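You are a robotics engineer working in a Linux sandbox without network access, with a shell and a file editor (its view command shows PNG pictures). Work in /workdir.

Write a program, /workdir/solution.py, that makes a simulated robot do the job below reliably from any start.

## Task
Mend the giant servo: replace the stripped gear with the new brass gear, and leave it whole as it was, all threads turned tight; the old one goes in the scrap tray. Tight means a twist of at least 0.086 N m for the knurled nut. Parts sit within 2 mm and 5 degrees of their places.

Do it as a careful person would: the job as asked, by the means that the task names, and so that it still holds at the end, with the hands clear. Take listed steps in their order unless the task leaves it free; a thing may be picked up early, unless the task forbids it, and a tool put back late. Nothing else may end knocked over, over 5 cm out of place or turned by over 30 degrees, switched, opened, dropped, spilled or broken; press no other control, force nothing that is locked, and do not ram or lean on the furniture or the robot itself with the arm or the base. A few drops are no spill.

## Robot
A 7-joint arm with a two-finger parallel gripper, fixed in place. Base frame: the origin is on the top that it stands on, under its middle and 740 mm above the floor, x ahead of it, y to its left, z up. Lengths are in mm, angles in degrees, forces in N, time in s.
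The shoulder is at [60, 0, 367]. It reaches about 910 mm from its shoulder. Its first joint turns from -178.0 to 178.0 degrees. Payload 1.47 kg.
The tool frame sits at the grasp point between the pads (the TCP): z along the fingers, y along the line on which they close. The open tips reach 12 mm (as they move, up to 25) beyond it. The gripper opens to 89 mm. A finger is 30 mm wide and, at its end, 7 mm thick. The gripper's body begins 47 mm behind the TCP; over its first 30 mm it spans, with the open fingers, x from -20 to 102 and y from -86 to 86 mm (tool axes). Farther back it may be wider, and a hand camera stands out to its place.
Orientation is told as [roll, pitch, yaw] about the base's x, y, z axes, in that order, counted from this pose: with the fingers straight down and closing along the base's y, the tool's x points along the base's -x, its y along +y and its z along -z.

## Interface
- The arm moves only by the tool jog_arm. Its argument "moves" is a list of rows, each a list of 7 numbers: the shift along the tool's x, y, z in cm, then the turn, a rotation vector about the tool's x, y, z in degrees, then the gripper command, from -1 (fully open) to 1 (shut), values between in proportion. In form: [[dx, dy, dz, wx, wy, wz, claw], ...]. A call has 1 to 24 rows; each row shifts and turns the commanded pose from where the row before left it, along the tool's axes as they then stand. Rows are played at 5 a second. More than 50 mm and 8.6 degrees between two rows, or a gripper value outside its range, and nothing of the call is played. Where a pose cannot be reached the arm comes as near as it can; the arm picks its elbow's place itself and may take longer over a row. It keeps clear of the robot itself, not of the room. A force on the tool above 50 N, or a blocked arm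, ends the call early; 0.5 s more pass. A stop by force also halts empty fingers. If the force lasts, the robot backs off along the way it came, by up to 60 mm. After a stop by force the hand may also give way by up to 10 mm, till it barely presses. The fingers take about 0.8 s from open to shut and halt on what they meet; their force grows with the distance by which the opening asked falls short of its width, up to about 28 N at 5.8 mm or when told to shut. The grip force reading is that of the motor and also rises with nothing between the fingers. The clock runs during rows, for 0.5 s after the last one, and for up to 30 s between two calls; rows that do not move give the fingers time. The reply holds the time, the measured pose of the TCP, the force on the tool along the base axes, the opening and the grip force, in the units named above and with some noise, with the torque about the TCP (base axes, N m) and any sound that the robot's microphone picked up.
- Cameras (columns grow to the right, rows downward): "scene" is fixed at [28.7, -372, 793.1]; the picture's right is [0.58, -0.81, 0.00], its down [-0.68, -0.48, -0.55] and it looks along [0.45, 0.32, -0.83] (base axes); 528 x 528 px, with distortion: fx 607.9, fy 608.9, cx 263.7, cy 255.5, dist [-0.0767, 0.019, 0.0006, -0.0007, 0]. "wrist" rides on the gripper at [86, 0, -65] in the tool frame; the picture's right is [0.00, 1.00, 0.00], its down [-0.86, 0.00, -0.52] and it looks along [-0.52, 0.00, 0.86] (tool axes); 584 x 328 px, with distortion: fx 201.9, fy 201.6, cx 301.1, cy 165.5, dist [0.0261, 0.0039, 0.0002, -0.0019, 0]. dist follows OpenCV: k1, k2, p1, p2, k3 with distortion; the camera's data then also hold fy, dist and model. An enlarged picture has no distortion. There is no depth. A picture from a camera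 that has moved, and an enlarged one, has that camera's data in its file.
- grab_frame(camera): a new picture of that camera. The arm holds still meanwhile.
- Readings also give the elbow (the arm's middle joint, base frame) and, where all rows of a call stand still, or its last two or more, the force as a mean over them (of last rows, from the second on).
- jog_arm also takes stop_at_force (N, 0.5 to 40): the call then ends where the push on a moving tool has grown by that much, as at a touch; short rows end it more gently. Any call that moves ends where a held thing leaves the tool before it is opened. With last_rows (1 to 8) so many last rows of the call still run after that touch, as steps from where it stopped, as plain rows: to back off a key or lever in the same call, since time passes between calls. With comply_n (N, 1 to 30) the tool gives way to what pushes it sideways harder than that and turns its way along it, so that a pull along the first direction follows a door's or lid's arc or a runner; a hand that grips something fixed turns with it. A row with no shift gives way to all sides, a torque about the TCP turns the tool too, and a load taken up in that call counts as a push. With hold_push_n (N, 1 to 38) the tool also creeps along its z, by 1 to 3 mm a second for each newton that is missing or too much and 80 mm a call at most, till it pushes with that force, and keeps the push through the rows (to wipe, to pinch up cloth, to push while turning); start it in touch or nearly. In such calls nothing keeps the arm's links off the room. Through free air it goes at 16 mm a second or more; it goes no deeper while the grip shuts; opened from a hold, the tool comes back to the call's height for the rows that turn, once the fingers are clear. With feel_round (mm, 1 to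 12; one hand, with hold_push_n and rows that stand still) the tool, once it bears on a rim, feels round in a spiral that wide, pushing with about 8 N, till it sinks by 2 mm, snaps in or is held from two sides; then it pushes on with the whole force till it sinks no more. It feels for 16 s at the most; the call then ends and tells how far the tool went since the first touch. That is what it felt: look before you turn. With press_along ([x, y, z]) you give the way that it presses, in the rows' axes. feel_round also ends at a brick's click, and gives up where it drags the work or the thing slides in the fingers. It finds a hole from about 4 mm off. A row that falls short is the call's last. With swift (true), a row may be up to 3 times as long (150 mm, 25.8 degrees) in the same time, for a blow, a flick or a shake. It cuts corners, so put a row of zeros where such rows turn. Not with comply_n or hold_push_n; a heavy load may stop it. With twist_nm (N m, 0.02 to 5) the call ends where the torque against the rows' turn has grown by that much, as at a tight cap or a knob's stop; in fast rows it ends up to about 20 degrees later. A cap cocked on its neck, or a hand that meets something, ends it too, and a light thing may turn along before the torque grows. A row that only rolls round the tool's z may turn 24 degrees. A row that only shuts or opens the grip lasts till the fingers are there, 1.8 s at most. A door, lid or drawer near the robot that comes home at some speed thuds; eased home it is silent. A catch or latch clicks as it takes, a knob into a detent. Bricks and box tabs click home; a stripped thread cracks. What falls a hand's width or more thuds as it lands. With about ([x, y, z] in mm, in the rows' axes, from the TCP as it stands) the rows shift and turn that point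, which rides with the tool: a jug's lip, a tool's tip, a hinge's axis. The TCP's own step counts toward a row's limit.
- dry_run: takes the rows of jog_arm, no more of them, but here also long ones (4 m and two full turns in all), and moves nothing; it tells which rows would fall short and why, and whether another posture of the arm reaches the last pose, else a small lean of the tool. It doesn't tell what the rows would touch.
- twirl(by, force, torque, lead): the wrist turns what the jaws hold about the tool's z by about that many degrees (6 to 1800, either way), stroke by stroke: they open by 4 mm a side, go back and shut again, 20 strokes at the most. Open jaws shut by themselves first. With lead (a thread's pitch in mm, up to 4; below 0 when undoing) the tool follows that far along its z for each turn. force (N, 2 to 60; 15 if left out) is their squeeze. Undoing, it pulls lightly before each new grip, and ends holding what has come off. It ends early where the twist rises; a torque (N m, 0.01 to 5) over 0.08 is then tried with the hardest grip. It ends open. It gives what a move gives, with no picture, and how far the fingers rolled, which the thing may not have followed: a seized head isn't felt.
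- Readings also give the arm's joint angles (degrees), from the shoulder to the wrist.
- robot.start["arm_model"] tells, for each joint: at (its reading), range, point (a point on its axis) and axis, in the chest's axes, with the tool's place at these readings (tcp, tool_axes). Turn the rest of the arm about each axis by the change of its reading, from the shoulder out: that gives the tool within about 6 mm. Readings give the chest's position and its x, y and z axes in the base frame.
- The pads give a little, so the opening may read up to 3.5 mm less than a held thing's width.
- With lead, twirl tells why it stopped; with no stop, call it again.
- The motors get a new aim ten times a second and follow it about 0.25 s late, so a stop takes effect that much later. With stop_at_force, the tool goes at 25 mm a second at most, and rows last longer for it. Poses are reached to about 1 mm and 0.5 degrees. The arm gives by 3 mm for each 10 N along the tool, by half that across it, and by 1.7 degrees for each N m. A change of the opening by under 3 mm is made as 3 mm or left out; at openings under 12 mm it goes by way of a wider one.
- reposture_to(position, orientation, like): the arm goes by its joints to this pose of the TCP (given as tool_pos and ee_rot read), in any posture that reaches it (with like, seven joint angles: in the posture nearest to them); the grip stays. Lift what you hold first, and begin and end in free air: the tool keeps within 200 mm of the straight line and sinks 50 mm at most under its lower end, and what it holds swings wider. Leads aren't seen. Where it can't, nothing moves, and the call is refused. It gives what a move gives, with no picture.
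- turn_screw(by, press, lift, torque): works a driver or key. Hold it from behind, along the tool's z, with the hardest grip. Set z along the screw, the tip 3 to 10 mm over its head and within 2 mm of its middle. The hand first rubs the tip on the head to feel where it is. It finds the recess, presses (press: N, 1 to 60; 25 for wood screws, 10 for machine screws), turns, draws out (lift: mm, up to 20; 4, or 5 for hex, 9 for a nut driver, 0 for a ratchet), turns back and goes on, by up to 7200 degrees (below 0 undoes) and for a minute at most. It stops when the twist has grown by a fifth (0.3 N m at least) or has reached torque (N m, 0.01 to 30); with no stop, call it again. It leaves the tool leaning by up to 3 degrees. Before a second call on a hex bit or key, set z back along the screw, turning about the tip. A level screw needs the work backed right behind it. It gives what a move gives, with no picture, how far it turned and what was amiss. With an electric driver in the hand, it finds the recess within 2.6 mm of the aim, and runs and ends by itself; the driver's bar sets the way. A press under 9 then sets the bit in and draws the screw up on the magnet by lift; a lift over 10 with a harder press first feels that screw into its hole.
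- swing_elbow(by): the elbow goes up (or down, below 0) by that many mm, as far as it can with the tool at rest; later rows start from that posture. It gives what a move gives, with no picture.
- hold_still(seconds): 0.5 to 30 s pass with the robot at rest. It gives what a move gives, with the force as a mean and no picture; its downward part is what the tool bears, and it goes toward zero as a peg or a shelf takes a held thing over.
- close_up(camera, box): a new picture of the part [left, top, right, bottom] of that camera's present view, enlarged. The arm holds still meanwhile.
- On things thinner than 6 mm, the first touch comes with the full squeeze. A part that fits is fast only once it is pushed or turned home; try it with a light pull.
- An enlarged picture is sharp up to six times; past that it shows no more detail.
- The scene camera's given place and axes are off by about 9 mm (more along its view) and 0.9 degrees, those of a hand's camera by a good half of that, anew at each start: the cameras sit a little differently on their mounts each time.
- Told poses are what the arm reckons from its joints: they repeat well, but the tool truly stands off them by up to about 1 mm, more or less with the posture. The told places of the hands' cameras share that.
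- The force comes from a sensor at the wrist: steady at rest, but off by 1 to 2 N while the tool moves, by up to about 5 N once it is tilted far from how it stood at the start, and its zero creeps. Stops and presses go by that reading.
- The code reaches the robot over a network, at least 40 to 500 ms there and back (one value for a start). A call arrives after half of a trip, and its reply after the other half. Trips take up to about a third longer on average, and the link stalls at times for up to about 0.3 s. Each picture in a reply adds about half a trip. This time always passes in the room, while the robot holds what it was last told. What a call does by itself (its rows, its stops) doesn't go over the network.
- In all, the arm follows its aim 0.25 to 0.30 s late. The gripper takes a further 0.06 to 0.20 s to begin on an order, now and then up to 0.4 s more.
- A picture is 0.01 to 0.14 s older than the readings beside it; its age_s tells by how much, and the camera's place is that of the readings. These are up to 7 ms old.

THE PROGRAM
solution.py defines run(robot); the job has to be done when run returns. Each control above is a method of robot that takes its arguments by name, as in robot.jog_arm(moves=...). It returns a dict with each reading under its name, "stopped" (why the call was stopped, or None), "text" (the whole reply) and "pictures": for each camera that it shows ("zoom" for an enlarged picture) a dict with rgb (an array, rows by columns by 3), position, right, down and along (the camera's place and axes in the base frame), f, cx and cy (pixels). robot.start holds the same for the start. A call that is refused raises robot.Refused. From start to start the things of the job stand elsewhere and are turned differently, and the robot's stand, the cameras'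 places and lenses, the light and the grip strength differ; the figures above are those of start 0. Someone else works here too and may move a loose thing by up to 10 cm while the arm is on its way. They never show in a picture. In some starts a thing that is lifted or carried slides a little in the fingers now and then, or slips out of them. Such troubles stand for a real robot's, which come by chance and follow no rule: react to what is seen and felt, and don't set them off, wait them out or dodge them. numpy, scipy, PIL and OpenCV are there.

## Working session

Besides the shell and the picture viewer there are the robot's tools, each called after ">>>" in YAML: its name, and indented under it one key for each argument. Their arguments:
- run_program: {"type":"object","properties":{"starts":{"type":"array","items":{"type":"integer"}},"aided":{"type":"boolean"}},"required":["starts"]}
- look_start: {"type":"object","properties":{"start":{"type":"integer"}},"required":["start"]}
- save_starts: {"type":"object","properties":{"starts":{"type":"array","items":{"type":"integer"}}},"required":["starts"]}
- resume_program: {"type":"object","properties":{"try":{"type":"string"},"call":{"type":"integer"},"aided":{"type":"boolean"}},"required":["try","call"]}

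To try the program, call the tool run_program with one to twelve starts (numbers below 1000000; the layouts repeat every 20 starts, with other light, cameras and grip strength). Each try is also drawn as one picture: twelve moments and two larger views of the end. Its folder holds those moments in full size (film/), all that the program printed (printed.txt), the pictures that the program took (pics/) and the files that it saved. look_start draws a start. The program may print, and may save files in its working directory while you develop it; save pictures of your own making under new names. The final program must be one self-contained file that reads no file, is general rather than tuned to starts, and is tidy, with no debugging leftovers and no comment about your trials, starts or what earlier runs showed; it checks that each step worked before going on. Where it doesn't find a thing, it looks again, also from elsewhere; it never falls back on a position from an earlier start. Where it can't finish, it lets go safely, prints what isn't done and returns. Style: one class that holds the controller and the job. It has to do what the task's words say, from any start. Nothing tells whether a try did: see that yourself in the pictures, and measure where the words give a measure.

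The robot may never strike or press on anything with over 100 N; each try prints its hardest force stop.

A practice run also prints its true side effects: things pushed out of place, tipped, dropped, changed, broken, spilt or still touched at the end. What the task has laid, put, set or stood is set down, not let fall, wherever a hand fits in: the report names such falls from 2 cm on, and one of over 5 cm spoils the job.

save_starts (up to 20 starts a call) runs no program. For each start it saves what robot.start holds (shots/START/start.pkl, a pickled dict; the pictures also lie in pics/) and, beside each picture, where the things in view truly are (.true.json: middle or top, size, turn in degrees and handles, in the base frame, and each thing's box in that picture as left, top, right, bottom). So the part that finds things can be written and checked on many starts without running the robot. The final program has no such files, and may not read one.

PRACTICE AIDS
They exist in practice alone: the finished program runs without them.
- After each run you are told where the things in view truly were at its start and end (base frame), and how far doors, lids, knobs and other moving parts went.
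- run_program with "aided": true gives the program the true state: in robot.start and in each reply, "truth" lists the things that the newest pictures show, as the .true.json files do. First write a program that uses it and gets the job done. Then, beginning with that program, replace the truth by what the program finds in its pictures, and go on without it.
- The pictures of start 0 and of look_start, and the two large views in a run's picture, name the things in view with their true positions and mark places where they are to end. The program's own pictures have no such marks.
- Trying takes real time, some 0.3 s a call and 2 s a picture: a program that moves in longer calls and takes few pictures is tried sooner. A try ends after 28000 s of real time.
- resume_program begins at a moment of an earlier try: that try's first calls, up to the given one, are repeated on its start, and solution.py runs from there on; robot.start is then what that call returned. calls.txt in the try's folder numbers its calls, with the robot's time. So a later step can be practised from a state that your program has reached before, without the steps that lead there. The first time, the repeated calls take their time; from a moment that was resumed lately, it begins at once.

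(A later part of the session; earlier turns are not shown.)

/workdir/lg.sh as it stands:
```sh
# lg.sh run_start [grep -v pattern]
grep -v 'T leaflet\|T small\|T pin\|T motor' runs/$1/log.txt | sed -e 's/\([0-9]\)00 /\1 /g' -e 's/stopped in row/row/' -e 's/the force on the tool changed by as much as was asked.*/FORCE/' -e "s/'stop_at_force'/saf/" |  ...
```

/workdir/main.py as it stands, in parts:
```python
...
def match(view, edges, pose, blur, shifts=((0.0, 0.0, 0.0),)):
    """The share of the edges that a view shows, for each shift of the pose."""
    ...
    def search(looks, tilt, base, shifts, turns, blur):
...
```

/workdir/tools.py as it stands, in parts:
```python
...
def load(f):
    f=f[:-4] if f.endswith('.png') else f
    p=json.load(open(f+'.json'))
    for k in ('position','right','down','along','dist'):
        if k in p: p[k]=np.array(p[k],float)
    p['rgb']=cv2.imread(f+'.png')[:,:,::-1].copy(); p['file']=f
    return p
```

>>> run_program:
  starts: [85,91,92,94,95,96,99,21,22,24,25,26]
  aided: true

```text
start 85: the program ran to its end; ended at 684 s after 401 calls; force stops 0; side effects: none; picture: runs/034_start85/film.png
truly, at the start (base frame, mm): brass gear middle [495.0, -21.0, 8.0], turned -89.0 degrees; round servo horn middle [414.0, -102.0, 78.0], turned 0.0 degrees; gear cover middle [430.0, -102.0, 60.0], turned 0.0 degrees; knurled nut middle [414.0, -102.0, 87.0], turned 0.0 degrees; scrap tray top [430.0, 98.0, 4.0], turned 0.0 degrees; leaflet middle [417.0, 261.0, 133.0], turned -1.0 degrees; scrap tray middle [430.0, 98.0, 13.0], turned 0.0 degrees
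truly, at the end (base frame, mm): round servo horn middle [414.0, -102.0, 78.0], turned 0.0 degrees; gear cover middle [430.0, -102.0, 60.0], turned 0.0 degrees; knurled nut middle [414.0, -102.0, 87.0], turned 116.0 degrees; stripped gear middle [428.0, 97.0, 12.0], turned -90.0 degrees; scrap tray top [430.0, 98.0, 4.0], turned 0.0 degrees; scrap tray middle [430.0, 98.0, 13.0], turned 0.0 degrees; leaflet middle [417.0, 261.0, 133.0], turned -1.0 degrees; pin board middle [220.0, -92.0, 9.0], turned 0.0 degrees; small battery light middle [730.0, -82.0, 50.0], turned 98.0 degrees
The servo is mended.

start 91: the program ran to its end; ended at 748 s after 466 calls; force stops 0; side effects: none; picture: runs/034_start91/film.png
truly, at the start (base frame, mm): brass gear middle [456.0, -125.0, 8.0], turned 158.0 degrees; round servo horn middle [414.0, -52.0, 78.0], turned 0.0 degrees; gear cover middle [430.0, -52.0, 60.0], turned 0.0 degrees; knurled nut middle [414.0, -52.0, 87.0], turned 0.0 degrees; scrap tray top [430.0, 148.0, 4.0], turned 0.0 degrees; scrap tray middle [430.0, 148.0, 13.0], turned 0.0 degrees; small battery light middle [730.0, -32.0, 50.0], turned 98.0 degrees; pin board middle [220.0, -42.0, 9.0], turned 0.0 degrees; leaflet middle [455.0, 333.0, 133.0], turned -1.0 degrees
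truly, at the end (base frame, mm): round servo horn middle [414.0, -52.0, 78.0], turned 4.0 degrees; gear cover middle [430.0, -52.0, 60.0], turned 0.0 degrees; knurled nut middle [414.0, -52.0, 87.0], turned 83.0 degrees; stripped gear middle [426.0, 146.0, 12.0], turned -105.0 degrees; scrap tray top [430.0, 148.0, 4.0], turned 0.0 degrees; scrap tray middle [430.0, 148.0, 13.0], turned 0.0 degrees; leaflet middle [455.0, 333.0, 133.0], turned -1.0 degrees; pin board middle [220.0, -42.0, 9.0], turned 0.0 degrees; small battery light middle [730.0, -32.0, 50.0], turned 98.0 degrees
Setback: the brass gear could not be gripped.
The servo is mended.

start 92: the program ran to its end; ended at 798 s after 437 calls; force stops 0; side effects: none; picture: runs/034_start92/film.png
truly, at the start (base frame, mm): brass gear middle [424.0, -286.0, 8.0], turned -145.0 degrees; round servo horn middle [464.0, -202.0, 78.0], turned 0.0 degrees; gear cover middle [480.0, -202.0, 60.0], turned 0.0 degrees; knurled nut middle [464.0, -202.0, 87.0], turned 0.0 degrees; scrap tray top [480.0, -2.0, 4.0], turned 0.0 degrees; leaflet middle [511.0, 167.0, 133.0], turned 3.0 degrees; scrap tray middle [480.0, -2.0, 13.0], turned 0.0 degrees; pin board middle [270.0, -192.0, 9.0], turned 0.0 degrees
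truly, at the end (base frame, mm): round servo horn middle [464.0, -202.0, 78.0], turned -1.0 degrees; gear cover middle [480.0, -202.0, 60.0], turned 0.0 degrees; knurled nut middle [464.0, -202.0, 87.0], turned -21.0 degrees; stripped gear middle [478.0, -3.0, 12.0], turned -75.0 degrees; scrap tray top [480.0, -2.0, 4.0], turned 0.0 degrees; scrap tray middle [480.0, -2.0, 13.0], turned 0.0 degrees; leaflet middle [511.0, 167.0, 133.0], turned 3.0 degrees; pin board middle [270.0, -192.0, 9.0], turned 0.0 degrees; small battery light middle [780.0, -182.0, 50.0], turned 98.0 degrees
Setback: the horn is not where it was seen.
The servo is mended.

start 94: the program ran to its end; ended at 779 s after 411 calls; force stops 0; side effects: none; picture: runs/034_start94/film.png
truly, at the start (base frame, mm): brass gear middle [319.0, -353.0, 8.0], turned 177.0 degrees; round servo horn middle [468.0, -400.0, 78.0], turned -45.0 degrees; gear cover middle [480.0, -411.0, 60.0], turned -45.0 degrees; knurled nut middle [468.0, -400.0, 87.0], turned -45.0 degrees; scrap tray top [621.0, -270.0, 4.0], turned -45.0 degrees; pin board middle [338.0, -256.0, 9.0], turned -45.0 degrees
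truly, at the end (base frame, mm): round servo horn middle [468.0, -400.0, 78.0], turned -45.0 degrees; gear cover middle [480.0, -411.0, 60.0], turned -45.0 degrees; knurled nut middle [468.0, -400.0, 87.0], turned 58.0 degrees; stripped gear middle [620.0, -268.0, 12.0], turned -150.0 degrees; scrap tray top [621.0, -270.0, 4.0], turned -45.0 degrees; scrap tray middle [621.0, -270.0, 13.0], turned -45.0 degrees; leaflet middle [677.0, -103.0, 133.0], turned -45.0 degrees; pin board middle [338.0, -256.0, 9.0], turned -45.0 degrees; small battery light middle [706.0, -609.0, 50.0], turned 53.0 degrees
The servo is mended.

start 95: the program ran to its end; ended at 711 s after 404 calls; force stops 0; side effects: none; picture: runs/034_start95/film.png
truly, at the start (base frame, mm): brass gear middle [394.0, -144.0, 8.0], turned -145.0 degrees; round servo horn middle [414.0, -52.0, 78.0], turned 0.0 degrees; gear cover middle [430.0, -52.0, 60.0], turned 0.0 degrees; knurled nut middle [414.0, -52.0, 87.0], turned 0.0 degrees; scrap tray top [430.0, 148.0, 4.0], turned 0.0 degrees; pin board middle [220.0, -42.0, 9.0], turned 0.0 degrees; scrap tray middle [430.0, 148.0, 13.0], turned 0.0 degrees
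truly, at the end (base frame, mm): round servo horn middle [414.0, -52.0, 78.0], turned 0.0 degrees; gear cover middle [430.0, -52.0, 60.0], turned 0.0 degrees; knurled nut middle [414.0, -52.0, 87.0], turned 106.0 degrees; stripped gear middle [427.0, 147.0, 12.0], turned -105.0 degrees; scrap tray top [430.0, 148.0, 4.0], turned 0.0 degrees; scrap tray middle [430.0, 148.0, 13.0], turned 0.0 degrees; leaflet middle [462.0, 319.0, 133.0], turned 1.0 degrees; pin board middle [220.0, -42.0, 9.0], turned 0.0 degrees; small battery light middle [730.0, -32.0, 50.0], turned 98.0 degrees
The servo is mended.

start 96: the program ran to its end; ended at 813 s after 467 calls; force stops 0; side effects: none; picture: runs/034_start96/film.png
truly, at the start (base frame, mm): brass gear middle [457.0, -111.0, 8.0], turned -84.0 degrees; round servo horn middle [414.0, -202.0, 78.0], turned 0.0 degrees; gear cover middle [430.0, -202.0, 60.0], turned 0.0 degrees; knurled nut middle [414.0, -202.0, 87.0], turned 0.0 degrees; scrap tray top [430.0, -2.0, 4.0], turned 0.0 degrees; scrap tray middle [430.0, -2.0, 13.0], turned 0.0 degrees; leaflet middle [518.0, 159.0, 133.0], turned 1.0 degrees; small battery light middle [730.0, -182.0, 50.0], turned 98.0 degrees; pin board middle [220.0, -192.0, 9.0], turned 0.0 degrees
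truly, at the end (base frame, mm): round servo horn middle [414.0, -202.0, 78.0], turned 1.0 degrees; gear cover middle [430.0, -202.0, 60.0], turned 0.0 degrees; knurled nut middle [414.0, -202.0, 87.0], turned -114.0 degrees; stripped gear middle [433.0, -4.0, 12.0], turned 148.0 degrees; scrap tray top [430.0, -2.0, 4.0], turned 0.0 degrees; scrap tray middle [430.0, -2.0, 13.0], turned 0.0 degrees; leaflet middle [518.0, 159.0, 133.0], turned 1.0 degrees; pin board middle [220.0, -192.0, 9.0], turned 0.0 degrees; small battery light middle [730.0, -182.0, 50.0], turned 98.0 degrees
Setback: the stripped gear slipped out of the fingers.
The servo is mended.

start 99: the program ran to its end; ended at 604 s after 390 calls; force stops 0; side effects: none; picture: runs/034_start99/film.png
truly, at the start (base frame, mm): brass gear middle [379.0, -54.0, 8.0], turned 127.0 degrees; round servo horn middle [364.0, -152.0, 78.0], turned 0.0 degrees; gear cover middle [380.0, -152.0, 60.0], turned 0.0 degrees; knurled nut middle [364.0, -152.0, 87.0], turned 0.0 degrees; scrap tray top [380.0, 48.0, 4.0], turned 0.0 degrees; pin board middle [170.0, -142.0, 9.0], turned 0.0 degrees; scrap tray middle [380.0, 48.0, 13.0], turned 0.0 degrees; small battery light middle [680.0, -132.0, 50.0], turned 98.0 degrees
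truly, at the end (base frame, mm): round servo horn middle [364.0, -152.0, 78.0], turned 0.0 degrees; gear cover middle [380.0, -152.0, 60.0], turned 0.0 degrees; knurled nut middle [364.0, -152.0, 87.0], turned -102.0 degrees; stripped gear middle [379.0, 48.0, 12.0], turned -90.0 degrees; scrap tray top [380.0, 48.0, 4.0], turned 0.0 degrees; scrap tray middle [380.0, 48.0, 13.0], turned 0.0 degrees; leaflet middle [379.0, 207.0, 133.0], turned 1.0 degrees; pin board middle [170.0, -142.0, 9.0], turned 0.0 degrees; small battery light middle [680.0, -132.0, 50.0], turned 98.0 degrees
The servo is mended.

start 21: the program ran to its end; ended at 625 s after 404 calls; force stops 0; side effects: none; picture: runs/034_start21/film.png
truly, at the start (base frame, mm): brass gear middle [507.0, -7.0, 8.0], turned 156.0 degrees; round servo horn middle [464.0, -102.0, 78.0], turned 0.0 degrees; gear cover middle [480.0, -102.0, 60.0], turned 0.0 degrees; knurled nut middle [464.0, -102.0, 87.0], turned 0.0 degrees; scrap tray top [480.0, 98.0, 4.0], turned 0.0 degrees; leaflet middle [560.0, 270.0, 133.0], turned -3.0 degrees; scrap tray middle [480.0, 98.0, 13.0], turned 0.0 degrees
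truly, at the end (base frame, mm): round servo horn middle [464.0, -102.0, 78.0], turned -1.0 degrees; gear cover middle [480.0, -102.0, 60.0], turned 0.0 degrees; knurled nut middle [464.0, -102.0, 87.0], turned -61.0 degrees; stripped gear middle [479.0, 98.0, 12.0], turned -105.0 degrees; scrap tray top [480.0, 98.0, 4.0], turned 0.0 degrees; scrap tray middle [480.0, 98.0, 13.0], turned 0.0 degrees; leaflet middle [560.0, 270.0, 133.0], turned -3.0 degrees; pin board middle [270.0, -92.0, 9.0], turned 0.0 degrees; small battery light middle [780.0, -82.0, 50.0], turned 98.0 degrees
The servo is mended.

start 22: the program ran to its end; ended at 389 s after 243 calls; force stops 0; side effects: none; picture: runs/034_start22/film.png
truly, at the start (base frame, mm): brass gear middle [235.0, 342.0, 8.0], turned 104.0 degrees; round servo horn middle [400.0, 397.0, 78.0], turned 45.0 degrees; gear cover middle [412.0, 409.0, 60.0], turned 45.0 degrees; knurled nut middle [400.0, 397.0, 87.0], turned 45.0 degrees; scrap tray top [369.0, 502.0, 4.0], turned 62.0 degrees
truly, at the end (base frame, mm): motor gear middle [423.0, 420.0, 54.0], turned 45.0 degrees; brass gear middle [235.0, 342.0, 8.0], turned 104.0 degrees; output gear middle [217.0, 400.0, 16.0], turned -44.0 degrees; round servo horn middle [301.0, 382.0, 4.0], turned 135.0 degrees; gear cover middle [506.0, 366.0, 14.0], turned 45.0 degrees; knurled nut middle [353.0, 247.0, 6.0], turned 23.0 degrees; stripped gear middle [403.0, 231.0, 8.0], turned 135.0 degrees; pin board middle [256.0, 267.0, 9.0], turned 45.0 degrees; scrap tray middle [371.0, 503.0, 13.0], turned 60.0 degrees
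Setback: something was in the way of the stripped gear.
Setback: something was in the way of the stripped gear.
Setback: something was in the way of the stripped gear.
Setback: something was in the way of the stripped gear.
Setback: something was in the way of the stripped gear.
Setback: something was in the way of the stripped gear.
Setback: something was in the way of the stripped gear.
Setback: something was in the way of the stripped gear.
Setback: something was in the way of the stripped gear.
Setback: something was in the way of the stripped gear.
Stopped: a step failed again and again. Not done: put the stripped gear in the scrap tray, fit the brass gear, fit the output gear, fit the gear cover, fit the horn, fit the knurled nut, see that the stripped gear is in the scrap tray.

start 24: the program ran to its end; ended at 788 s after 445 calls; force stops 0; side effects: none; picture: runs/034_start24/film.png
truly, at the start (base frame, mm): brass gear middle [234.0, -74.0, 8.0], turned 33.0 degrees; round servo horn middle [414.0, -2.0, 78.0], turned 0.0 degrees; gear cover middle [430.0, -2.0, 60.0], turned 0.0 degrees; knurled nut middle [414.0, -2.0, 87.0], turned 0.0 degrees; scrap tray top [430.0, 198.0, 4.0], turned 0.0 degrees; pin board middle [220.0, 8.0, 9.0], turned 0.0 degrees
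truly, at the end (base frame, mm): round servo horn middle [414.0, -2.0, 78.0], turned 0.0 degrees; gear cover middle [430.0, -2.0, 60.0], turned 0.0 degrees; knurled nut middle [414.0, -2.0, 87.0], turned 24.0 degrees; stripped gear middle [428.0, 198.0, 12.0], turned -89.0 degrees; scrap tray top [430.0, 198.0, 4.0], turned 0.0 degrees; scrap tray middle [430.0, 198.0, 13.0], turned 0.0 degrees; leaflet middle [431.0, 370.0, 133.0], turned 1.0 degrees; pin board middle [220.0, 8.0, 9.0], turned 0.0 degrees; small battery light middle [730.0, 18.0, 50.0], turned 98.0 degrees
Setback: the gear cover slipped out of the fingers.
Setback: the gear cover is not where it was seen.
The servo is mended.

start 25: the program ran to its end; ended at 705 s after 460 calls; force stops 0; side effects: none; picture: runs/034_start25/film.png
truly, at the start (base frame, mm): brass gear middle [495.0, -21.0, 8.0], turned -89.0 degrees; round servo horn middle [414.0, -102.0, 78.0], turned 0.0 degrees; gear cover middle [430.0, -102.0, 60.0], turned 0.0 degrees; knurled nut middle [414.0, -102.0, 87.0], turned 0.0 degrees; scrap tray top [430.0, 98.0, 4.0], turned 0.0 degrees; pin board middle [220.0, -92.0, 9.0], turned 0.0 degrees; scrap tray middle [430.0, 98.0, 13.0], turned 0.0 degrees
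truly, at the end (base frame, mm): round servo horn middle [414.0, -102.0, 78.0], turned 0.0 degrees; gear cover middle [430.0, -102.0, 60.0], turned 0.0 degrees; knurled nut middle [414.0, -102.0, 87.0], turned 37.0 degrees; stripped gear middle [428.0, 98.0, 12.0], turned -105.0 degrees; scrap tray top [430.0, 98.0, 4.0], turned 0.0 degrees; scrap tray middle [430.0, 98.0, 13.0], turned 0.0 degrees; leaflet middle [417.0, 261.0, 133.0], turned -1.0 degrees; pin board middle [220.0, -92.0, 9.0], turned 0.0 degrees; small battery light middle [730.0, -82.0, 50.0], turned 98.0 degrees
Setback: the knurled nut slipped out of the fingers.
Setback: the knurled nut slipped out of the fingers.
The servo is mended.

start 26: the program ran to its end; ended at 919 s after 531 calls; force stops 0; side effects: none; picture: runs/034_start26/film.png
truly, at the start (base frame, mm): brass gear middle [569.0, -91.0, 8.0], turned -110.0 degrees; round servo horn middle [614.0, 48.0, 78.0], turned 0.0 degrees; gear cover middle [630.0, 48.0, 60.0], turned 0.0 degrees; knurled nut middle [614.0, 48.0, 87.0], turned 0.0 degrees; scrap tray top [630.0, 248.0, 4.0], turned 0.0 degrees; pin board middle [420.0, 58.0, 9.0], turned 0.0 degrees
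truly, at the end (base frame, mm): round servo horn middle [614.0, 48.0, 78.0], turned 0.0 degrees; gear cover middle [630.0, 48.0, 60.0], turned 0.0 degrees; knurled nut middle [614.0, 48.0, 87.0], turned 28.0 degrees; stripped gear middle [627.0, 250.0, 12.0], turned -90.0 degrees; scrap tray top [630.0, 248.0, 4.0], turned 0.0 degrees; scrap tray middle [630.0, 248.0, 13.0], turned 0.0 degrees; leaflet middle [603.0, 414.0, 133.0], turned 2.0 degrees; pin board middle [420.0, 58.0, 9.0], turned 0.0 degrees; small battery light middle [930.0, 68.0, 50.0], turned 98.0 degrees
Setback: the knurled nut slipped out of the fingers.
Setback: the brass gear slipped out of the fingers.
The servo is mended.
```

```bash
cd /workdir && bash lg.sh 034_start22 200 | awk '/=== pick stripped/{n++} n>=1' | grep -v 'grab_frame\|close_up' | sed -n 12,70p
```

```text
    #164 276.5 jog 6  [370.1, 454.2, 134.2] [0.0, 0.3, -157.7] F [0.5, 0.3, 0.0] Tz 0.0 gap 20.4 27.5 J7 76.3 E 391.1   SHORT
        T stripped gear [371.0, 455.0, 111.0] 22.0 1
stands scrap tray [365.27 501.35 0.00 | 61.7 t0.0] pin board [256.59 268.64 0.00 | 45.0 t0.0]
    #166 277.9 jog 2  [370.1, 454.1, 134.4] [0.0, 0.3, -157.7] F [0.5, 0.5, 0.1] Tz 0.0 gap 20.4 27.9 J7 76.3 E 391.1   SHORT
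in hand stripped gear was [0.49, 0.08, 30.8] now [0.47, 0.06, 30.8] yaw -0.033 0.759 full [-0.21, -0.03, 31.21] [0.34, -0.74, 0.28] 0.761
    #168 283.0 jog 19 {saf: 4} [371.2, 454.0, 50.4] [0.0, 0.3, -157.6] F [0.3, 0.0, 0.9] Tz 0.0 gap 20.4 27.9 J7 75.3 E 309.1  row 19: FORCE
        T stripped gear [371.0, 454.0, 27.0] 22.0 1
set down [371.47 453.39 19.60 | 34.9 t0.2] lean 0.0 landing 34.809 [175.3, -101.0, -92.0, 102.3, -101.4, 90.3, 75.3]
    #169 284.3 jog 3  [370.3, 453.5, 134.8] [0.0, -0.1, -157.7] F [0.2, 0.7, 0.2] Tz 0.0 gap 20.4 28.1 J7 76.2 E 373.0   
        T stripped gear [371.0, 454.0, 112.0] 22.0 1
SETBACK something was in the way of the stripped gear
stands scrap tray [364.98 500.86 0.00 | 61.4 t0.0] pin board [257.34 268.64 0.00 | 45.0 t0.0]
    #171 285.8 jog 2  [370.6, 453.5, 134.9] [0.1, 0.0, -157.7] F [0.4, 0.5, 0.1] Tz -0.010 gap 20.4 27.7 J7 76.2 E 376.9   SHORT
stands scrap tray [364.87 500.78 0.00 | 61.4 t0.0] pin board [257.34 268.64 0.00 | 45.0 t0.0]
    #173 287.2 jog 2  [370.4, 453.6, 135.0] [0.0, -0.1, -157.7] F [0.4, 0.7, 0.0] Tz 0.0 gap 20.4 27.8 J7 76.2 E 376.0   SHORT
in hand stripped gear was [0.47, 0.06, 30.8] now [0.47, 0.09, 30.8] yaw -0.181 0.744 full [-0.87, -0.14, 31.77] [0.81, -0.93, 0.55] 0.748
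    #175 292.2 jog 19 {saf: 4} [370.1, 454.5, 50.4] [0.0, -0.1, -157.7] F [0.1, 0.8, 0.9] Tz 0.0 gap 20.4 27.3 J7 75.2 E 306.9  row 19: FORCE
        T stripped gear [370.0, 455.0, 27.0] 22.0 1
set down [370.18 453.78 19.60 | 34.6 t0.2] lean 0.0 landing 34.813 [175.5, -101.5, -91.5, 102.0, -101.5, 90.9, 75.2]
    #176 293.6 jog 3  [370.3, 453.9, 134.9] [0.0, -0.1, -157.7] F [0.7, 0.5, 0.4] Tz 0.0 gap 20.4 27.9 J7 76.3 E 372.0   
        T stripped gear [370.0, 454.0, 112.0] 22.0 1
        T scrap tray [369.0, 502.0, 13.0] 61.0 0
SETBACK something was in the way of the stripped gear
        T stripped gear [371.0, 454.0, 112.0] 22.0 1
stands scrap tray [365.01 501.02 0.00 | 61.2 t0.0] pin board [256.96 268.26 0.00 | 45.0 t0.0]
    #178 295.0 jog 2  [369.3, 454.1, 134.6] [0.0, -0.1, -157.7] F [0.5, 0.6, 0.0] Tz 0.0 gap 20.4 27.9 J7 76.4 E 378.0   SHORT
        T stripped gear [369.0, 454.0, 112.0] 22.0 1
stands scrap tray [365.19 500.93 0.00 | 61.3 t0.0] pin board [257.34 268.64 0.00 | 45.0 t0.0]
    #180 296.4 jog 2  [369.4, 454.1, 134.7] [0.0, -0.1, -157.7] F [0.4, 0.5, 0.0] Tz 0.0 gap 20.4 27.4 J7 76.4 E 378.0   SHORT
        T stripped gear [370.0, 455.0, 112.0] 22.0 1
        T stripped gear [369.0, 454.0, 112.0] 22.0 1
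in hand stripped gear was [0.47, 0.09, 30.8] now [0.46, 0.07, 30.8] yaw 0.216 0.787 full [-0.43, 0.01, 31.38] [0.24, -0.86, 0.05] 0.788
    #182 301.5 jog 19 {saf: 4} [369.5, 455.1, 50.3] [0.0, -0.1, -157.7] F [0.2, 0.5, 1.0] Tz 0.0 gap 20.4 27.5 J7 75.3 E 308.1  row 19: FORCE
        T stripped gear [370.0, 455.0, 27.0] 22.0 1
set down [369.56 454.39 19.50 | 34.9 t0.2] lean 0.0 landing 34.813 [175.5, -101.3, -91.6, 102.0, -101.3, 90.8, 75.3]
    #183 302.9 jog 3  [368.8, 454.1, 134.8] [0.0, -0.1, -157.7] F [0.4, 0.7, -0.4] Tz 0.0 gap 20.4 27.6 J7 76.4 E 372.0   
        T stripped gear [369.0, 455.0, 112.0] 22.0 1
SETBACK something was in the way of the stripped gear
stands scrap tray [365.15 501.35 0.00 | 61.2 t0.0] pin board [257.34 268.64 0.00 | 45.0 t0.0]
    #185 304.3 jog 2  [369.1, 454.2, 134.7] [0.0, 0.0, -157.7] F [0.3, 0.6, -0.1] Tz -0.010 gap 20.4 27.9 J7 76.4 E 377.2   SHORT
        T stripped gear [369.0, 455.0, 111.0] 22.0 1
        T stripped gear [369.0, 455.0, 112.0] 22.0 1
stands scrap tray [365.01 501.30 0.00 | 61.0 t0.0] pin board [257.34 268.64 0.00 | 45.0 t0.0]
    #187 305.7 jog 2  [369.0, 454.3, 134.8] [-0.1, -0.1, -157.7] F [0.3, 0.5, -0.2] Tz 0.0 gap 20.4 28.3 J7 76.4 E 377.2   SHORT
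in hand stripped gear was [0.46, 0.07, 30.8] now [0.46, 0.07, 30.8] yaw -0.194 0.756 full [-0.65, 0.01, 31.62] [0.25, -0.68, 0.08] 0.757
    #189 310.8 jog 19 {saf: 4} [369.0, 455.4, 50.4] [-0.1, -0.1, -157.7] F [0.3, 0.7, 1.3] Tz 0.0 gap 20.4 28.0 J7 75.3 E 306.0  row 19: FORCE
        T stripped gear [369.0, 456.0, 27.0] 22.0 1
        T scrap tray [369.0, 503.0, 13.0] 61.0 0
set down [369.04 454.74 19.60 | 34.7 t0.2] lean 0.0 landing 34.814 [175.6, -101.8, -91.3, 102.0, -101.8, 91.2, 75.3]
    #190 312.2 jog 3  [368.5, 454.2, 134.6] [0.0, -0.1, -157.7] F [0.5, 0.5, 0.3] Tz 0.0 gap 20.4 28.0 J7 76.5 E 371.9   
        T stripped gear [369.0, 455.0, 112.0] 22.0 1
        T scrap tray [369.0, 502.0, 13.0] 61.0 0
SETBACK something was in the way of the stripped gear
stands scrap tray [365.47 501.48 0.00 | 61.1 t0.0] pin board [256.96 268.26 0.00 | 45.0 t0.0]
    #192 313.6 jog 2  [367.7, 455.0, 134.9] [-0.4, 0.2, -158.2] F [0.1, 0.5, 0.0] Tz 0.0 gap 20.4 27.4 J7 77.1 E 377.3   SHORT
        T stripped gear [368.0, 455.0, 112.0] 22.0 1
stands scrap tray [365.09 501.44 0.00 | 60.9 t0.0] pin board [256.96 268.26 0.00 | 45.0 t0.0]
    #194 315.1 jog 2  [368.0, 454.9, 135.0] [-0.4, 0.2, -158.2] F [0.4, 0.4, 0.0] Tz 0.0 gap 20.4 28.1 J7 77.1 E 377.3   SHORT
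in hand stripped gear was [0.46, 0.07, 30.8] now [0.46, 0.07, 30.8] yaw 0.137 0.740 full [-1.07, -0.07, 31.89] [0.53, -1.07, 0.39] 0.741
```

View /workdir/runs/034_start22/film.png

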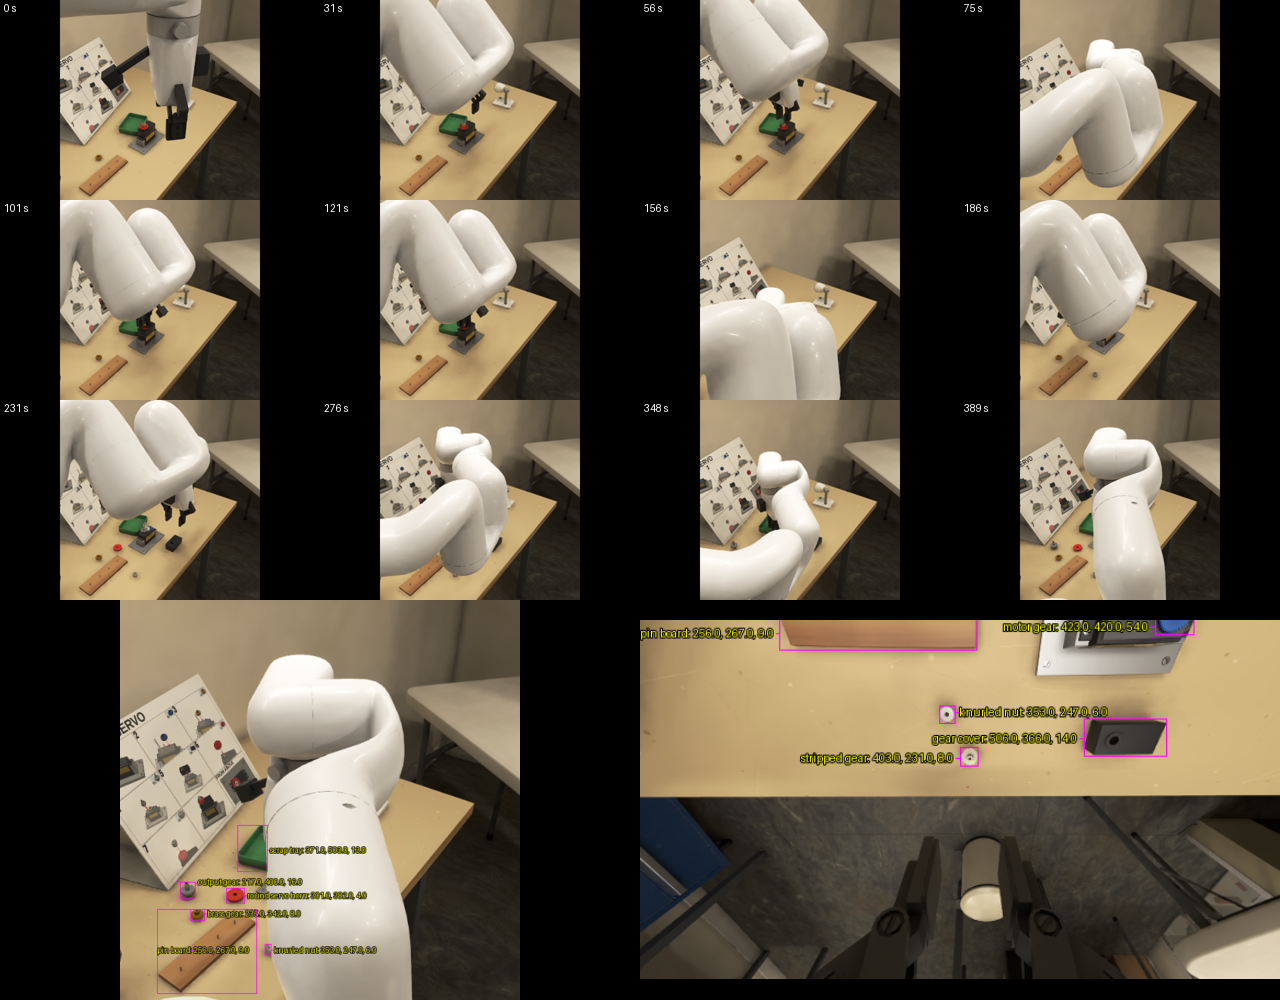

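```bash
cd /workdir && grep -v 'grab_frame\|close_up\|    T ' runs/034_start22/log.txt | awk '/^    #/{n++} {print}' | grep '^    #\|^===\|^set down\|FLIP\|^spot ' | sed -e 's/F \[.*\] Tz.*J7/J7/' | cut -c1-140 | awk 'NR<14 || /===|set down|FLIP|spot|SHORT/ || NR%4==0' | head -75; python3 - <<'E'
import pickle,glob
for f in sorted(glob.glob('/workdir/shots/*/start.pkl'),key=lambda f:int(f.split('/')[-2])):
    s=pickle.load(open(f,'rb')); print(f.split('/')[-2],s['joint angles'][:3],end=' | ')
E
```

```text
    #1 0.900 jog 1  [410.3, 41.0, 382.9] [0.0, 0.0, 0.0] J7 -138.100 E 583.000   
    #2 16.000 jog 18 {'stop_at_force': 10} [401.4, 389.9, 300.0] [0.0, 0.0, -0.1] J7 -112.700 E 624.000   
    #5 19.100 jog 1  [401.2, 390.0, 299.9] [0.0, -0.1, 7.1] J7 -118.800 E 621.900   
    #7 22.600 jog 11  [401.7, 389.8, 299.9] [0.0, 0.0, 128.3] J7 118.900 E 623.900   
    #9 25.000 jog 6  [401.9, 389.9, 300.4] [-0.2, 0.2, -112.6] J7 13.500 E 568.000   
    #11 31.100 jog 5 {'stop_at_force': 10} [401.8, 395.7, 174.2] [0.4, -0.3, -134.9] J7 39.500 E 541.800   
    #12 32.400 hol 0 {'seconds': 0.5} [401.9, 395.6, 174.4] [0.4, -0.3, -134.9] J7 39.500 E 541.800   
    #14 36.100 jog 2 {'stop_at_force': 10} [400.5, 396.8, 118.0] [0.1, 0.1, -134.9] J7 42.600 E 518.000   
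    #15 37.300 hol 0 {'seconds': 0.5} [400.6, 396.4, 118.0] [0.1, 0.1, -134.9] J7 42.600 E 518.000   
    #17 39.800 jog 5  [400.9, 396.5, 118.2] [-0.1, -0.2, 124.6] J7 141.600 E 527.000   
    #18 41.000 hol 0 {'seconds': 0.5} [400.8, 396.4, 118.0] [-0.1, -0.2, 124.9] J7 141.300 E 527.100   
    #20 44.300 jog 9  [400.7, 396.8, 117.9] [0.3, 0.0, -34.7] J7 -52.600 E 456.100   
    #21 45.500 hol 0 {'seconds': 0.5} [400.6, 396.8, 117.9] [0.3, -0.1, -35.1] J7 -52.200 E 456.100   
    #27 51.200 jog 2  [400.6, 396.2, 175.5] [-0.3, 0.0, -135.0] J7 43.200 E 512.100   
=== pick knurled nut
    #37 64.700 jog 9  [400.5, 396.8, 109.8] [0.0, 0.0, 55.6] J7 -142.900 E 454.100   
    #41 71.700 jog 1  [400.7, 396.6, 108.9] [-0.1, 0.0, 122.6] J7 143.800 E 525.800   
    #45 80.700 jog 1  [400.1, 397.0, 109.6] [0.0, 0.1, 123.3] J7 143.200 E 526.200   
    #49 90.700 jog 13  [400.7, 397.0, 110.0] [-0.1, -0.2, 123.1] J7 143.400 E 524.100   
    #53 97.500 jog 1  [399.9, 396.5, 110.0] [0.0, 0.0, 56.5] J7 -142.800 E 431.100   
    #57 106.600 jog 13  [400.4, 396.6, 112.1] [0.3, 0.3, 56.8] J7 -143.500 E 430.000   
    #61 113.500 jog 1  [400.9, 396.4, 111.0] [0.0, -0.2, 123.3] J7 143.700 E 519.000   
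    #65 122.300 jog 1  [400.5, 396.5, 112.4] [0.1, 0.0, 123.6] J7 143.500 E 520.200   
    #69 129.500 jog 1  [400.4, 397.0, 112.9] [0.0, 0.0, 56.9] J7 -143.300 E 431.000   
    #73 136.600 jog 1  [400.7, 396.9, 112.8] [0.2, -0.2, 123.8] J7 142.400 E 524.000   
    #77 143.900 jog 1  [401.2, 397.0, 134.8] [0.2, -0.2, 56.1] J7 -143.000 E 439.100   
spot [335.10 263.05 135.00 | -45.0 t180.0] 0.000
spot [352.07 246.08 135.00 | -45.0 t180.0] 0.000
    #81 150.600 jog 1  [352.5, 246.6, 135.9] [0.0, 0.1, -45.1] J7 -44.800 E 498.000   
set down [352.28 246.21 0.10 | -56.2 t0.4] lean -0.000 landing 27.132 [143.3, -69.6, -113.2, 136.4, -91.7, 59.4, -39.1]
    #85 159.000 jog 1  [352.8, 246.9, 27.2] [0.0, 0.2, -45.0] J7 -39.100 E 450.100   
    #89 167.000 jog 1  [400.7, 396.8, 123.4] [-0.3, 0.0, -135.2] J7 41.200 E 528.000   
=== pick horn
    #94 172.600 jog 1  [400.3, 397.6, 100.1] [0.2, 0.2, -135.3] J7 43.000 E 518.200   
spot [301.17 382.15 135.00 | -45.0 t180.0] 0.376
    #98 179.500 jog 11  [330.5, 354.7, 135.9] [-0.3, -0.2, -44.9] J7 -37.300 E 518.900   
spot [301.17 382.15 135.00 | -45.0 t180.0] 0.528
spot [301.17 382.15 135.00 | -45.0 t180.0] 0.528
    #102 183.700 jog 1  [329.7, 355.0, 134.7] [0.1, 0.1, -45.1] J7 -36.900 E 519.000   
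spot [301.17 382.15 135.00 | -45.0 t180.0] 0.528
    #107 193.400 jog 9 {'stop_at_force': 2.5} [301.5, 382.6, 26.1] [0.1, 0.1, -45.1] J7 -26.700 E 465.000  stopped in row 7: the force on th
set down [301.38 381.60 -0.00 | 75.6 t0.1] lean 0.000 landing 26.126 [173.8, -65.8, -118.2, 123.1, -82.4, 54.0, -26.7]
    #110 197.500 swi 0 {'by': 200} [301.6, 381.8, 134.5] [-0.3, -0.2, -45.1] J7 -43.500 E 591.900   
=== pick gear cover
    #115 204.700 jog 9 {'stop_at_force': 4} [411.3, 407.2, 80.6] [0.0, 0.1, -135.0] J7 44.200 E 480.000   
    #119 210.200 jog 2  [411.8, 408.7, 135.0] [-0.1, -0.4, -135.0] J7 42.200 E 500.000   
spot [436.87 619.50 135.00 | -135.0 t180.0] 1.000
    #121 212.900 jog 5  [411.0, 449.7, 134.7] [0.0, -0.1, -134.9] J7 47.700 E 393.900   SHORT
spot [513.19 390.38 135.00 | -135.0 t180.0] 1.544
    #123 215.500 jog 3  [485.0, 362.9, 135.2] [-0.1, -0.1, -134.9] J7 37.300 E 392.800   
spot [513.19 373.41 135.00 | -135.0 t180.0] 1.278
spot [504.70 364.93 135.00 | -135.0 t180.0] 1.297
    #127 219.700 jog 1  [505.7, 364.9, 134.4] [0.3, 0.1, -135.1] J7 34.900 E 394.900   
set down [495.13 353.86 0.18 | 45.0 t0.2] lean 0.000 landing 28.901 [165.2, -91.7, -101.7, 94.2, -93.0, 78.6, 34.9]
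    #131 228.200 jog 1  [506.1, 365.4, 28.9] [0.3, 0.2, -135.0] J7 34.900 E 348.000   
    #135 233.600 jog 1  [399.8, 397.9, 122.8] [-0.1, 0.0, -135.0] J7 41.200 E 528.000   
=== pick output gear
    #140 239.600 jog 1  [401.0, 397.0, 76.7] [-0.2, 0.0, -135.0] J7 44.400 E 495.900   
spot [216.42 399.05 135.00 | 135.0 t180.0] 0.210
    #144 247.300 jog 11  [202.3, 426.1, 135.0] [0.0, -0.1, 140.5] J7 161.100 E 382.100   SHORT
spot [216.42 399.05 135.00 | 135.0 t180.0] 0.209
    #149 256.700 jog 9 {'stop_at_force': 2.5} [217.5, 399.5, 27.9] [-0.1, 0.0, 135.0] J7 165.000 E 344.100  stopped in row 6: the force on t
set down [217.22 398.75 0.20 | -39.8 t0.1] lean 0.000 landing 27.700 [171.0, -92.1, -103.6, 127.9, -100.2, 80.6, 165.0]
    #152 261.300 swi 0 {'by': 200} [217.3, 399.6, 135.3] [-0.1, 0.1, 135.0] J7 154.700 E 568.000   
=== pick stripped gear
    #157 268.600 jog 8 {'stop_at_force': 4} [413.2, 409.1, 85.6] [0.0, 0.0, -135.3] J7 45.500 E 465.100   
    #161 274.100 jog 2  [411.8, 409.4, 135.0] [0.0, 0.1, -134.9] J7 43.700 E 488.000   
    #164 276.500 jog 6  [370.1, 454.2, 134.2] [0.0, 0.3, -157.7] J7 76.300 E 391.100   SHORT
    #166 277.900 jog 2  [370.1, 454.1, 134.4] [0.0, 0.3, -157.7] J7 76.300 E 391.100   SHORT
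set down [371.47 453.39 19.60 | 34.9 t0.2] lean 0.000 landing 34.809 [175.3, -101.0, -92.0, 102.3, -101.4, 90.3, 75.3]
    #171 285.800 jog 2  [370.6, 453.5, 134.9] [0.1, 0.0, -157.7] J7 76.200 E 376.900   SHORT
    #173 287.200 jog 2  [370.4, 453.6, 135.0] [0.0, -0.1, -157.7] J7 76.200 E 376.000   SHORT
    #175 292.200 jog 19 {'stop_at_force': 4} [370.1, 454.5, 50.4] [0.0, -0.1, -157.7] J7 75.200 E 306.900  stopped in row 19: the force on t
set down [370.18 453.78 19.60 | 34.6 t0.2] lean 0.000 landing 34.813 [175.5, -101.5, -91.5, 102.0, -101.5, 90.9, 75.2]
    #178 295.000 jog 2  [369.3, 454.1, 134.6] [0.0, -0.1, -157.7] J7 76.400 E 378.000   SHORT
0 [-23.4, -9.5, -12.5] | 1 [65.7, -62.3, -47.2] | 2 [65.0, 1.4, 6.8] | 3 [-47.8, -11.7, 10.6] | 4 [-97.6, -52.5, 65.4] | 5 [74.1, -22.9, -40.1] | 6 [-50.9, -11.4, 24.9] | 7 [-49.7, -17.6, 6.9] | 8 [94.7, -41.3, -61.8] | 9 [85.0, -37.6, -69.4] | 10 [-104.1, -53.5, 67.9] | 11 [92.8, -42.9, -63.4] | 12 [-45.0, -11.9, 12.5] | 13 [-132.1, -5.9, -0.9] | 14 [-56.3, -24.6, 4.4] | 15 [-41.6, 3.2, -3.3] | 16 [73.2, -39.6, -60.4] | 17 [86.5, -37.8, -68.6] | 18 [-51.3, 3.1, -0.4] | 19 [77.6, -37.1, -72.1] | 20 [-28.3, -2.8, 0.3] | 21 [24.6, 4.5, 11.7] | 22 [80.0, -49.3, -52.2] | 23 [-53.9, -19.6, 4.6] | 24 [-52.3, -20.9, 4.8] | 25 [-54.2, -29.3, 14.3] | 26 [-103.6, -54.1, 70.1] | 27 [39.3, -11.8, 1.4] | 28 [73.2, -14.2, -45.2] | 29 [-77.9, -52.8, 49.0] | 30 [69.2, -33.7, -43.4] | 31 [95.8, -34.1, -63.5] | 32 [-8.1, -4.5, -25.8] | 33 [-106.3, -11.2, 4.4] | 34 [-83.6, -18.0, 4.9] | 35 [85.7, -43.8, -60.1] | 36 [-44.7, -10.9, 18.9] | 37 [-28.5, -3.5, 5.6] | 38 [-101.9, -53.8, 67.1] | 39 [-50.5, -10.2, 6.8] | 
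```

```bash
cd /workdir && cat > post.py <<'E'
import re,glob,sys
import numpy as np
for f in sorted(glob.glob('runs/0[3-9]*/log.txt')):
    if f[5:8]<sys.argv[1]: continue
    J=[];E=[];short=0
    for l in open(f):
        m=re.match(r'set down \[(\S+) (\S+) .* landing \S+ (\[.*\])',l)
        if m:
            j=eval(m[3]); b=np.degrees(np.arctan2(float(m[2]),float(m[1])))
            J.append('%d/%d/%d'%((j[0]-b+180)%360-180,j[1],j[2]))
        m=re.search(r' E ([\d.]+)',l)
        if m: E.append(float(m[1]))
        short+='SHORT' in l
    print(f[5:-8],'E0 %d min %d'%(E[0],min(E)),'short',short,*J[:6])
E
python3 post.py 032
```

```text
032_start72 E0 662 min 503 short 0 -9/42/8 -9/48/7 -14/24/6 -11/47/10 -8/29/6 -23/31/21
032_start73 E0 596 min 461 short 0 -7/35/0 -6/45/0 -15/40/9 -16/54/12 4/61/-13
032_start74 E0 660 min 462 short 0 10/32/-10 0/41/-2 25/43/-27 -5/50/2 17/57/-24
032_start75 E0 652 min 569 short 0 -4/35/4 -2/36/0 0/20/-3 -4/36/3 -4/27/5
032_start76 E0 663 min 536 short 0 -12/37/9 -10/44/6 -7/21/-1 -16/42/12 -18/26/11
032_start77 E0 561 min 549 short 0 -23/31/16 -5/22/-5 -13/22/0 -26/35/20 -120/-33/136
032_start78 E0 664 min 521 short 0 -1/40/0 -1/22/0 -1/48/0 0/46/-1 2/29/-1
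032_start79 E0 488 min 488 short 0 -36/36/28 -25/38/19 -14/22/0 -37/39/29 -116/-36/132
032_start80 E0 658 min 484 short 0 0/35/0 1/36/-2 1/46/-2 0/37/-1 -3/19/-8
032_start81 E0 557 min 537 short 0 29/46/-28 2/21/0 4/23/-2 9/43/-10 15/31/-10
032_start82 E0 644 min 516 short 0 2/28/1 18/35/-9 6/49/-3 1/25/1 10/49/-6
032_start83 E0 654 min 548 short 0 11/36/-10 12/41/-14 6/24/-2 11/39/-12 9/25/-5
033_start84 E0 663 min 459 short 1 -2/35/2 0/35/0 1/21/-2 -2/36/2 0/29/2
033_start85 E0 660 min 653 short 0
033_start86 E0 590 min 355 short 2 131/-55/-130 133/-44/-137
033_start87 E0 531 min 531 short 0 20/37/-16 5/21/5 22/27/-12 28/42/-27 23/29/-15
033_start88 E0 663 min 518 short 0 -3/44/1 -3/43/2 -6/26/1 -3/48/2 -11/22/4
033_start89 E0 548 min 544 short 0 30/41/-27 4/22/6 11/43/-11 12/40/-13 9/25/-5
033_start90 E0 662 min 517 short 0 4/47/-4 2/27/0 1/21/0 3/48/-5 10/37/-7
033_start91 E0 568 min 557 short 0 -29/40/25 -13/23/1 -17/40/15 -13/24/5 -15/28/13
033_start92 E0 658 min 509 short 0 0/42/-2 1/50/-4 -3/24/0 0/45/-1 2/29/-1
033_start93 E0 600 min 404 short 0 -11/34/3 -21/48/16 -19/37/12 -18/59/17 1/61/-9
033_start97 E0 525 min 525 short 0 9/30/-6 13/36/-14 6/21/3 16/33/-14 5/21/-1
033_start98 E0 663 min 541 short 0 -6/41/5 -2/21/-2 -9/25/3 -8/44/7 4/29/-3
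034_start21 E0 655 min 532 short 0 0/22/-9 -17/25/9 -22/44/21 -21/46/20 -14/31/12
034_start22 E0 583 min 294 short 23 108/-69/-113 122/-65/-118 129/-91/-101 109/-92/-103 124/-101/-92 124/-101/-91
034_start24 E0 659 min 478 short 0 -11/23/2 -4/37/5 0/46/0 1/36/-1 3/29/0
034_start25 E0 646 min 537 short 0 0/36/0 1/38/-2 0/44/1 -1/21/0 0/25/1
034_start26 E0 553 min 446 short 0 -138/-37/148 -152/-38/158 -138/-34/148 -153/-50/153 -143/-67/133 -165/-60/143
034_start85 E0 665 min 555 short 0 -1/36/1 0/38/-1 0/20/-1 0/39/0 -1/25/2
034_start91 E0 559 min 517 short 0 -142/-24/161 -144/-42/149 -152/-50/151 -144/-41/148 -140/-32/151
034_start92 E0 630 min 482 short 0 0/41/-1 1/47/-3 -7/20/-3 -13/48/13 -9/29/7
034_start94 E0 662 min 494 short 0 -24/33/16 -23/39/18 -31/53/32 -23/39/17 5/54/-9
034_start95 E0 541 min 521 short 0 20/37/-17 4/22/7 16/41/-13 26/41/-24 22/28/-14
034_start96 E0 552 min 453 short 1 -33/41/27 -20/23/2 -12/45/12 -8/25/2 124/-39/-135
034_start99 E0 664 min 566 short 0 -2/30/1 0/32/0 1/36/-2 -2/37/1 -7/22/3
```

```bash
cd /workdir && for s in 91 92 24; do echo "##### $s"; bash lg.sh 034_start$s 190 | grep -v 'grab_frame\|close_up\|^costs\|^stands' | grep -B13 -A3 'SETBACK.*\(gripped\|not where\)' | sed -e 's/F \[.*\] Tz.*gap/gap/'; done
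```

```text
##### 91
stood [456.96, -124.15, 2.66] 0 2
=== pick brass gear
plan [456.96 -124.15 2.66 | 6.8 t0.0] hand [456.96 -124.15 32.66 | 114.5 t180.0] middle in hand [0.0, 0.0, 23.12] gap 32.177 cost 0.940
    #180 274.3 jog 23  [456.8, -123.7, 135.4] [0.1, 0.0, 114.3] gap 32.5 0.1 J7 10.4 E 591.0   
    #181 275.8 jog 4  [456.4, -124.5, 56.0] [0.1, 0.0, 114.5] gap 32.5 0.1 J7 1.3 E 551.0   
near [457.47 -124.45 2.66 | 7.3 t0.0] 0.689
    #183 277.5 jog 4 {saf: 4} [456.4, -123.7, 38.8] [-0.3, -0.2, 114.4] gap 32.5 0.0 J7 -1.1 E 541.1   
    #184 278.8 jog 3 {saf: 4} [457.4, -123.5, 33.2] [0.1, 0.0, 114.4] gap 32.5 0.2 J7 -1.0 E 535.9   
    #185 280.0 jog 1  [457.7, -124.2, 35.6] [0.1, 0.1, 114.4] gap 8.0 28.0 J7 -0.9 E 537.0   
        T brass gear [457.0, -125.0, 8.0] 151.0 1
    #186 281.7 jog 1  [457.5, -124.0, 35.6] [0.1, 0.0, 114.4] gap 32.0 0.0 J7 -0.8 E 537.0   
        T brass gear [457.0, -125.0, 8.0] 151.0 0
    #187 283.2 jog 4  [457.4, -123.1, 132.4] [-0.1, 0.2, 114.4] gap 32.0 0.1 J7 9.8 E 590.0   
SETBACK the brass gear could not be gripped
    #188 284.6 swi 0 {'by': 200} [457.0, -123.5, 132.1] [0.0, 0.2, 114.5] gap 32.0 0.0 J7 30.2 E 636.0   
    #189 288.7 jog 17  [457.3, -123.0, 135.9] [0.0, 0.0, -110.3] gap 32.0 0.0 J7 -102.0 E 640.2   
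examine brass gear [457.07 -125.58 0.00 | -0.1 t0.0] 0.662 lie [458.36 -120.95 10.00 | -0.0 t0.0] 0.513
##### 92
    #274 500.4 jog 1  [481.3, -201.9, 134.9] [0.1, -2.9, -179.8] gap 43.6 0.0 J7 -11.7 E 621.1   
    #275 503.7 jog 12  [589.3, -214.5, 134.8] [0.0, 0.4, -90.1] gap 43.6 0.1 J7 -90.1 E 556.9   
examine horn [587.95 -216.12 0.00 | 0.0 t0.0] 0.894 lie [588.05 -215.04 2.00 | -0.0 t0.0] 1.083
colour 0.925
    #277 511.4 jog 24  [589.1, -215.0, 134.9] [-0.4, -0.3, 73.4] gap 43.6 0.0 J7 86.5 E 582.2   
    #278 514.0 jog 9  [589.4, -215.2, 134.6] [-0.2, -0.2, 0.0] gap 43.6 0.0 J7 151.7 E 579.9   
stood [587.76, -214.79, 2.35] 0 2
=== pick horn
plan [587.76 -214.79 0.00 | 0.0 t0.0] hand [587.76 -214.79 26.50 | -174.0 t180.0] middle in hand [0.0, 0.0, 21.0] gap 43.630 cost 0.283
    #281 520.9 jog 23  [590.0, -214.6, 134.9] [0.2, 0.0, -173.8] gap 43.6 0.0 J7 -14.0 E 573.0   
    #282 523.4 jog 4  [587.9, -214.9, 45.7] [0.1, -0.2, -174.0] gap 43.6 0.1 J7 -11.3 E 529.0   
        T round servo horn [609.0, -303.0, 4.0] -1.0 0
near [586.62 -218.28 0.00 | 3.9 t0.0] 0.004
SETBACK the horn is not where it was seen
    #284 525.3 swi 0 {'by': 200} [587.7, -215.4, 45.6] [0.0, -0.2, -174.0] gap 43.6 0.1 J7 -16.8 E 533.9   
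    #285 527.0 jog 3  [587.9, -215.5, 134.9] [0.0, -0.2, -174.0] gap 43.6 0.0 J7 -19.2 E 579.1   
    #286 530.0 jog 11  [588.7, -214.5, 135.2] [-0.1, 0.1, -84.1] gap 43.6 0.1 J7 -100.4 E 567.1   
##### 24
    #125 218.8 jog 6  [501.8, 86.2, 134.8] [0.4, -0.4, 135.0] gap 44.8 0.1 J7 52.7 E 634.0   
examine gear cover [505.19 82.64 0.00 | -0.1 t0.0] 0.983 lie [506.01 81.87 2.00 | -0.0 t0.0] 1.103
colour 1.107
    #127 235.5 jog 11  [521.8, 83.3, 134.8] [0.0, -0.3, 44.9] gap 44.8 0.0 J7 135.1 E 626.0   
stood [505.61, 82.17, 1.17] 0 2
=== pick gear cover
plan [505.61 82.17 0.00 | -0.1 t0.0] hand [521.61 82.14 29.00 | -90.1 t180.0] middle in hand [-0.0, 0.0, 16.5] gap 74.0 cost 1.986
    #130 241.5 jog 24  [522.2, 84.3, 135.0] [0.1, 0.0, -115.0] gap 73.9 0.1 J7 -49.7 E 626.9   
    #131 242.8 jog 3  [522.0, 84.1, 135.0] [0.2, -0.1, -89.7] gap 73.9 0.1 J7 -73.0 E 626.9   
    #132 244.1 jog 3  [521.1, 82.8, 65.1] [-0.1, -0.2, -90.3] gap 73.9 0.0 J7 -68.9 E 595.9   
        T gear cover [487.0, 81.0, 14.0] -1.0 0
        T gear cover [454.0, 79.0, 14.0] -1.0 0
near [507.21 79.12 0.00 | -1.5 t0.0] 0.098
SETBACK the gear cover is not where it was seen
    #134 245.6 jog 3  [520.6, 82.8, 134.9] [0.0, -0.1, -90.3] gap 44.8 0.0 J7 -72.5 E 627.1   
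        T gear cover [422.0, 78.0, 14.0] -1.0 0
    #135 248.4 jog 11  [522.0, 83.0, 135.2] [-0.1, -0.1, 179.7] gap 44.8 0.0 J7 10.7 E 628.0   
```

```bash
cd /workdir && cat runs/03[2-4]*/log.txt | grep '^stood' | python3 -c "
import sys,re,numpy as np
d=[]
for l in sys.stdin:
    m=re.match(r'stood (\[.*\]) (\S+) (\d)',l)
    d.append((eval(m[1])[2]-float(m[2]),float(m[2]),int(m[3])))
d=np.array(d)
for n in (1,2,3):
    e=d[d[:,2]==n][:,0]; print(n,len(e),np.round(np.percentile(e,[0,1,5,25,50,75,95,99,100]),1))
e=d[(d[:,2]==2)&(abs(d[:,0])>2)]; print(e[:,:2].round(1).tolist())
"
```

```text
1 3 [-2.  -2.  -1.8 -1.   0.   2.   3.6  3.9  4. ]
2 157 [-1.3 -0.8 -0.   0.6  0.9  1.3  2.4  2.9  3. ]Traceback (most recent call last):
  File "<string>", line 9, in <module>
    e=d[d[:,2]==n][:,0]; print(n,len(e),np.round(np.percentile(e,[0,1,5,25,50,75,95,99,100]),1))
                                                 ~~~~~~~~~~~~~^^^^^^^^^^^^^^^^^^^^^^^^^^^^^^
    return _quantile_unchecked(
        a, q, axis, out, overwrite_input, method, keepdims, weights)
    return _ureduce(a,
                    func=_quantile_ureduce_func,
    ...<5 lines>...
                    overwrite_input=overwrite_input,
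                    method=method)
    r = func(a, **kwargs)
    result = _quantile(arr,
                       quantiles=q,
    ...<2 lines>...
                       out=out,
                       weights=wgt)
    slices_having_nans = np.isnan(arr[-1, ...])
                                  ~~~^^^^^^^^^
IndexError: index -1 is out of bounds for axis 0 with size 0
```

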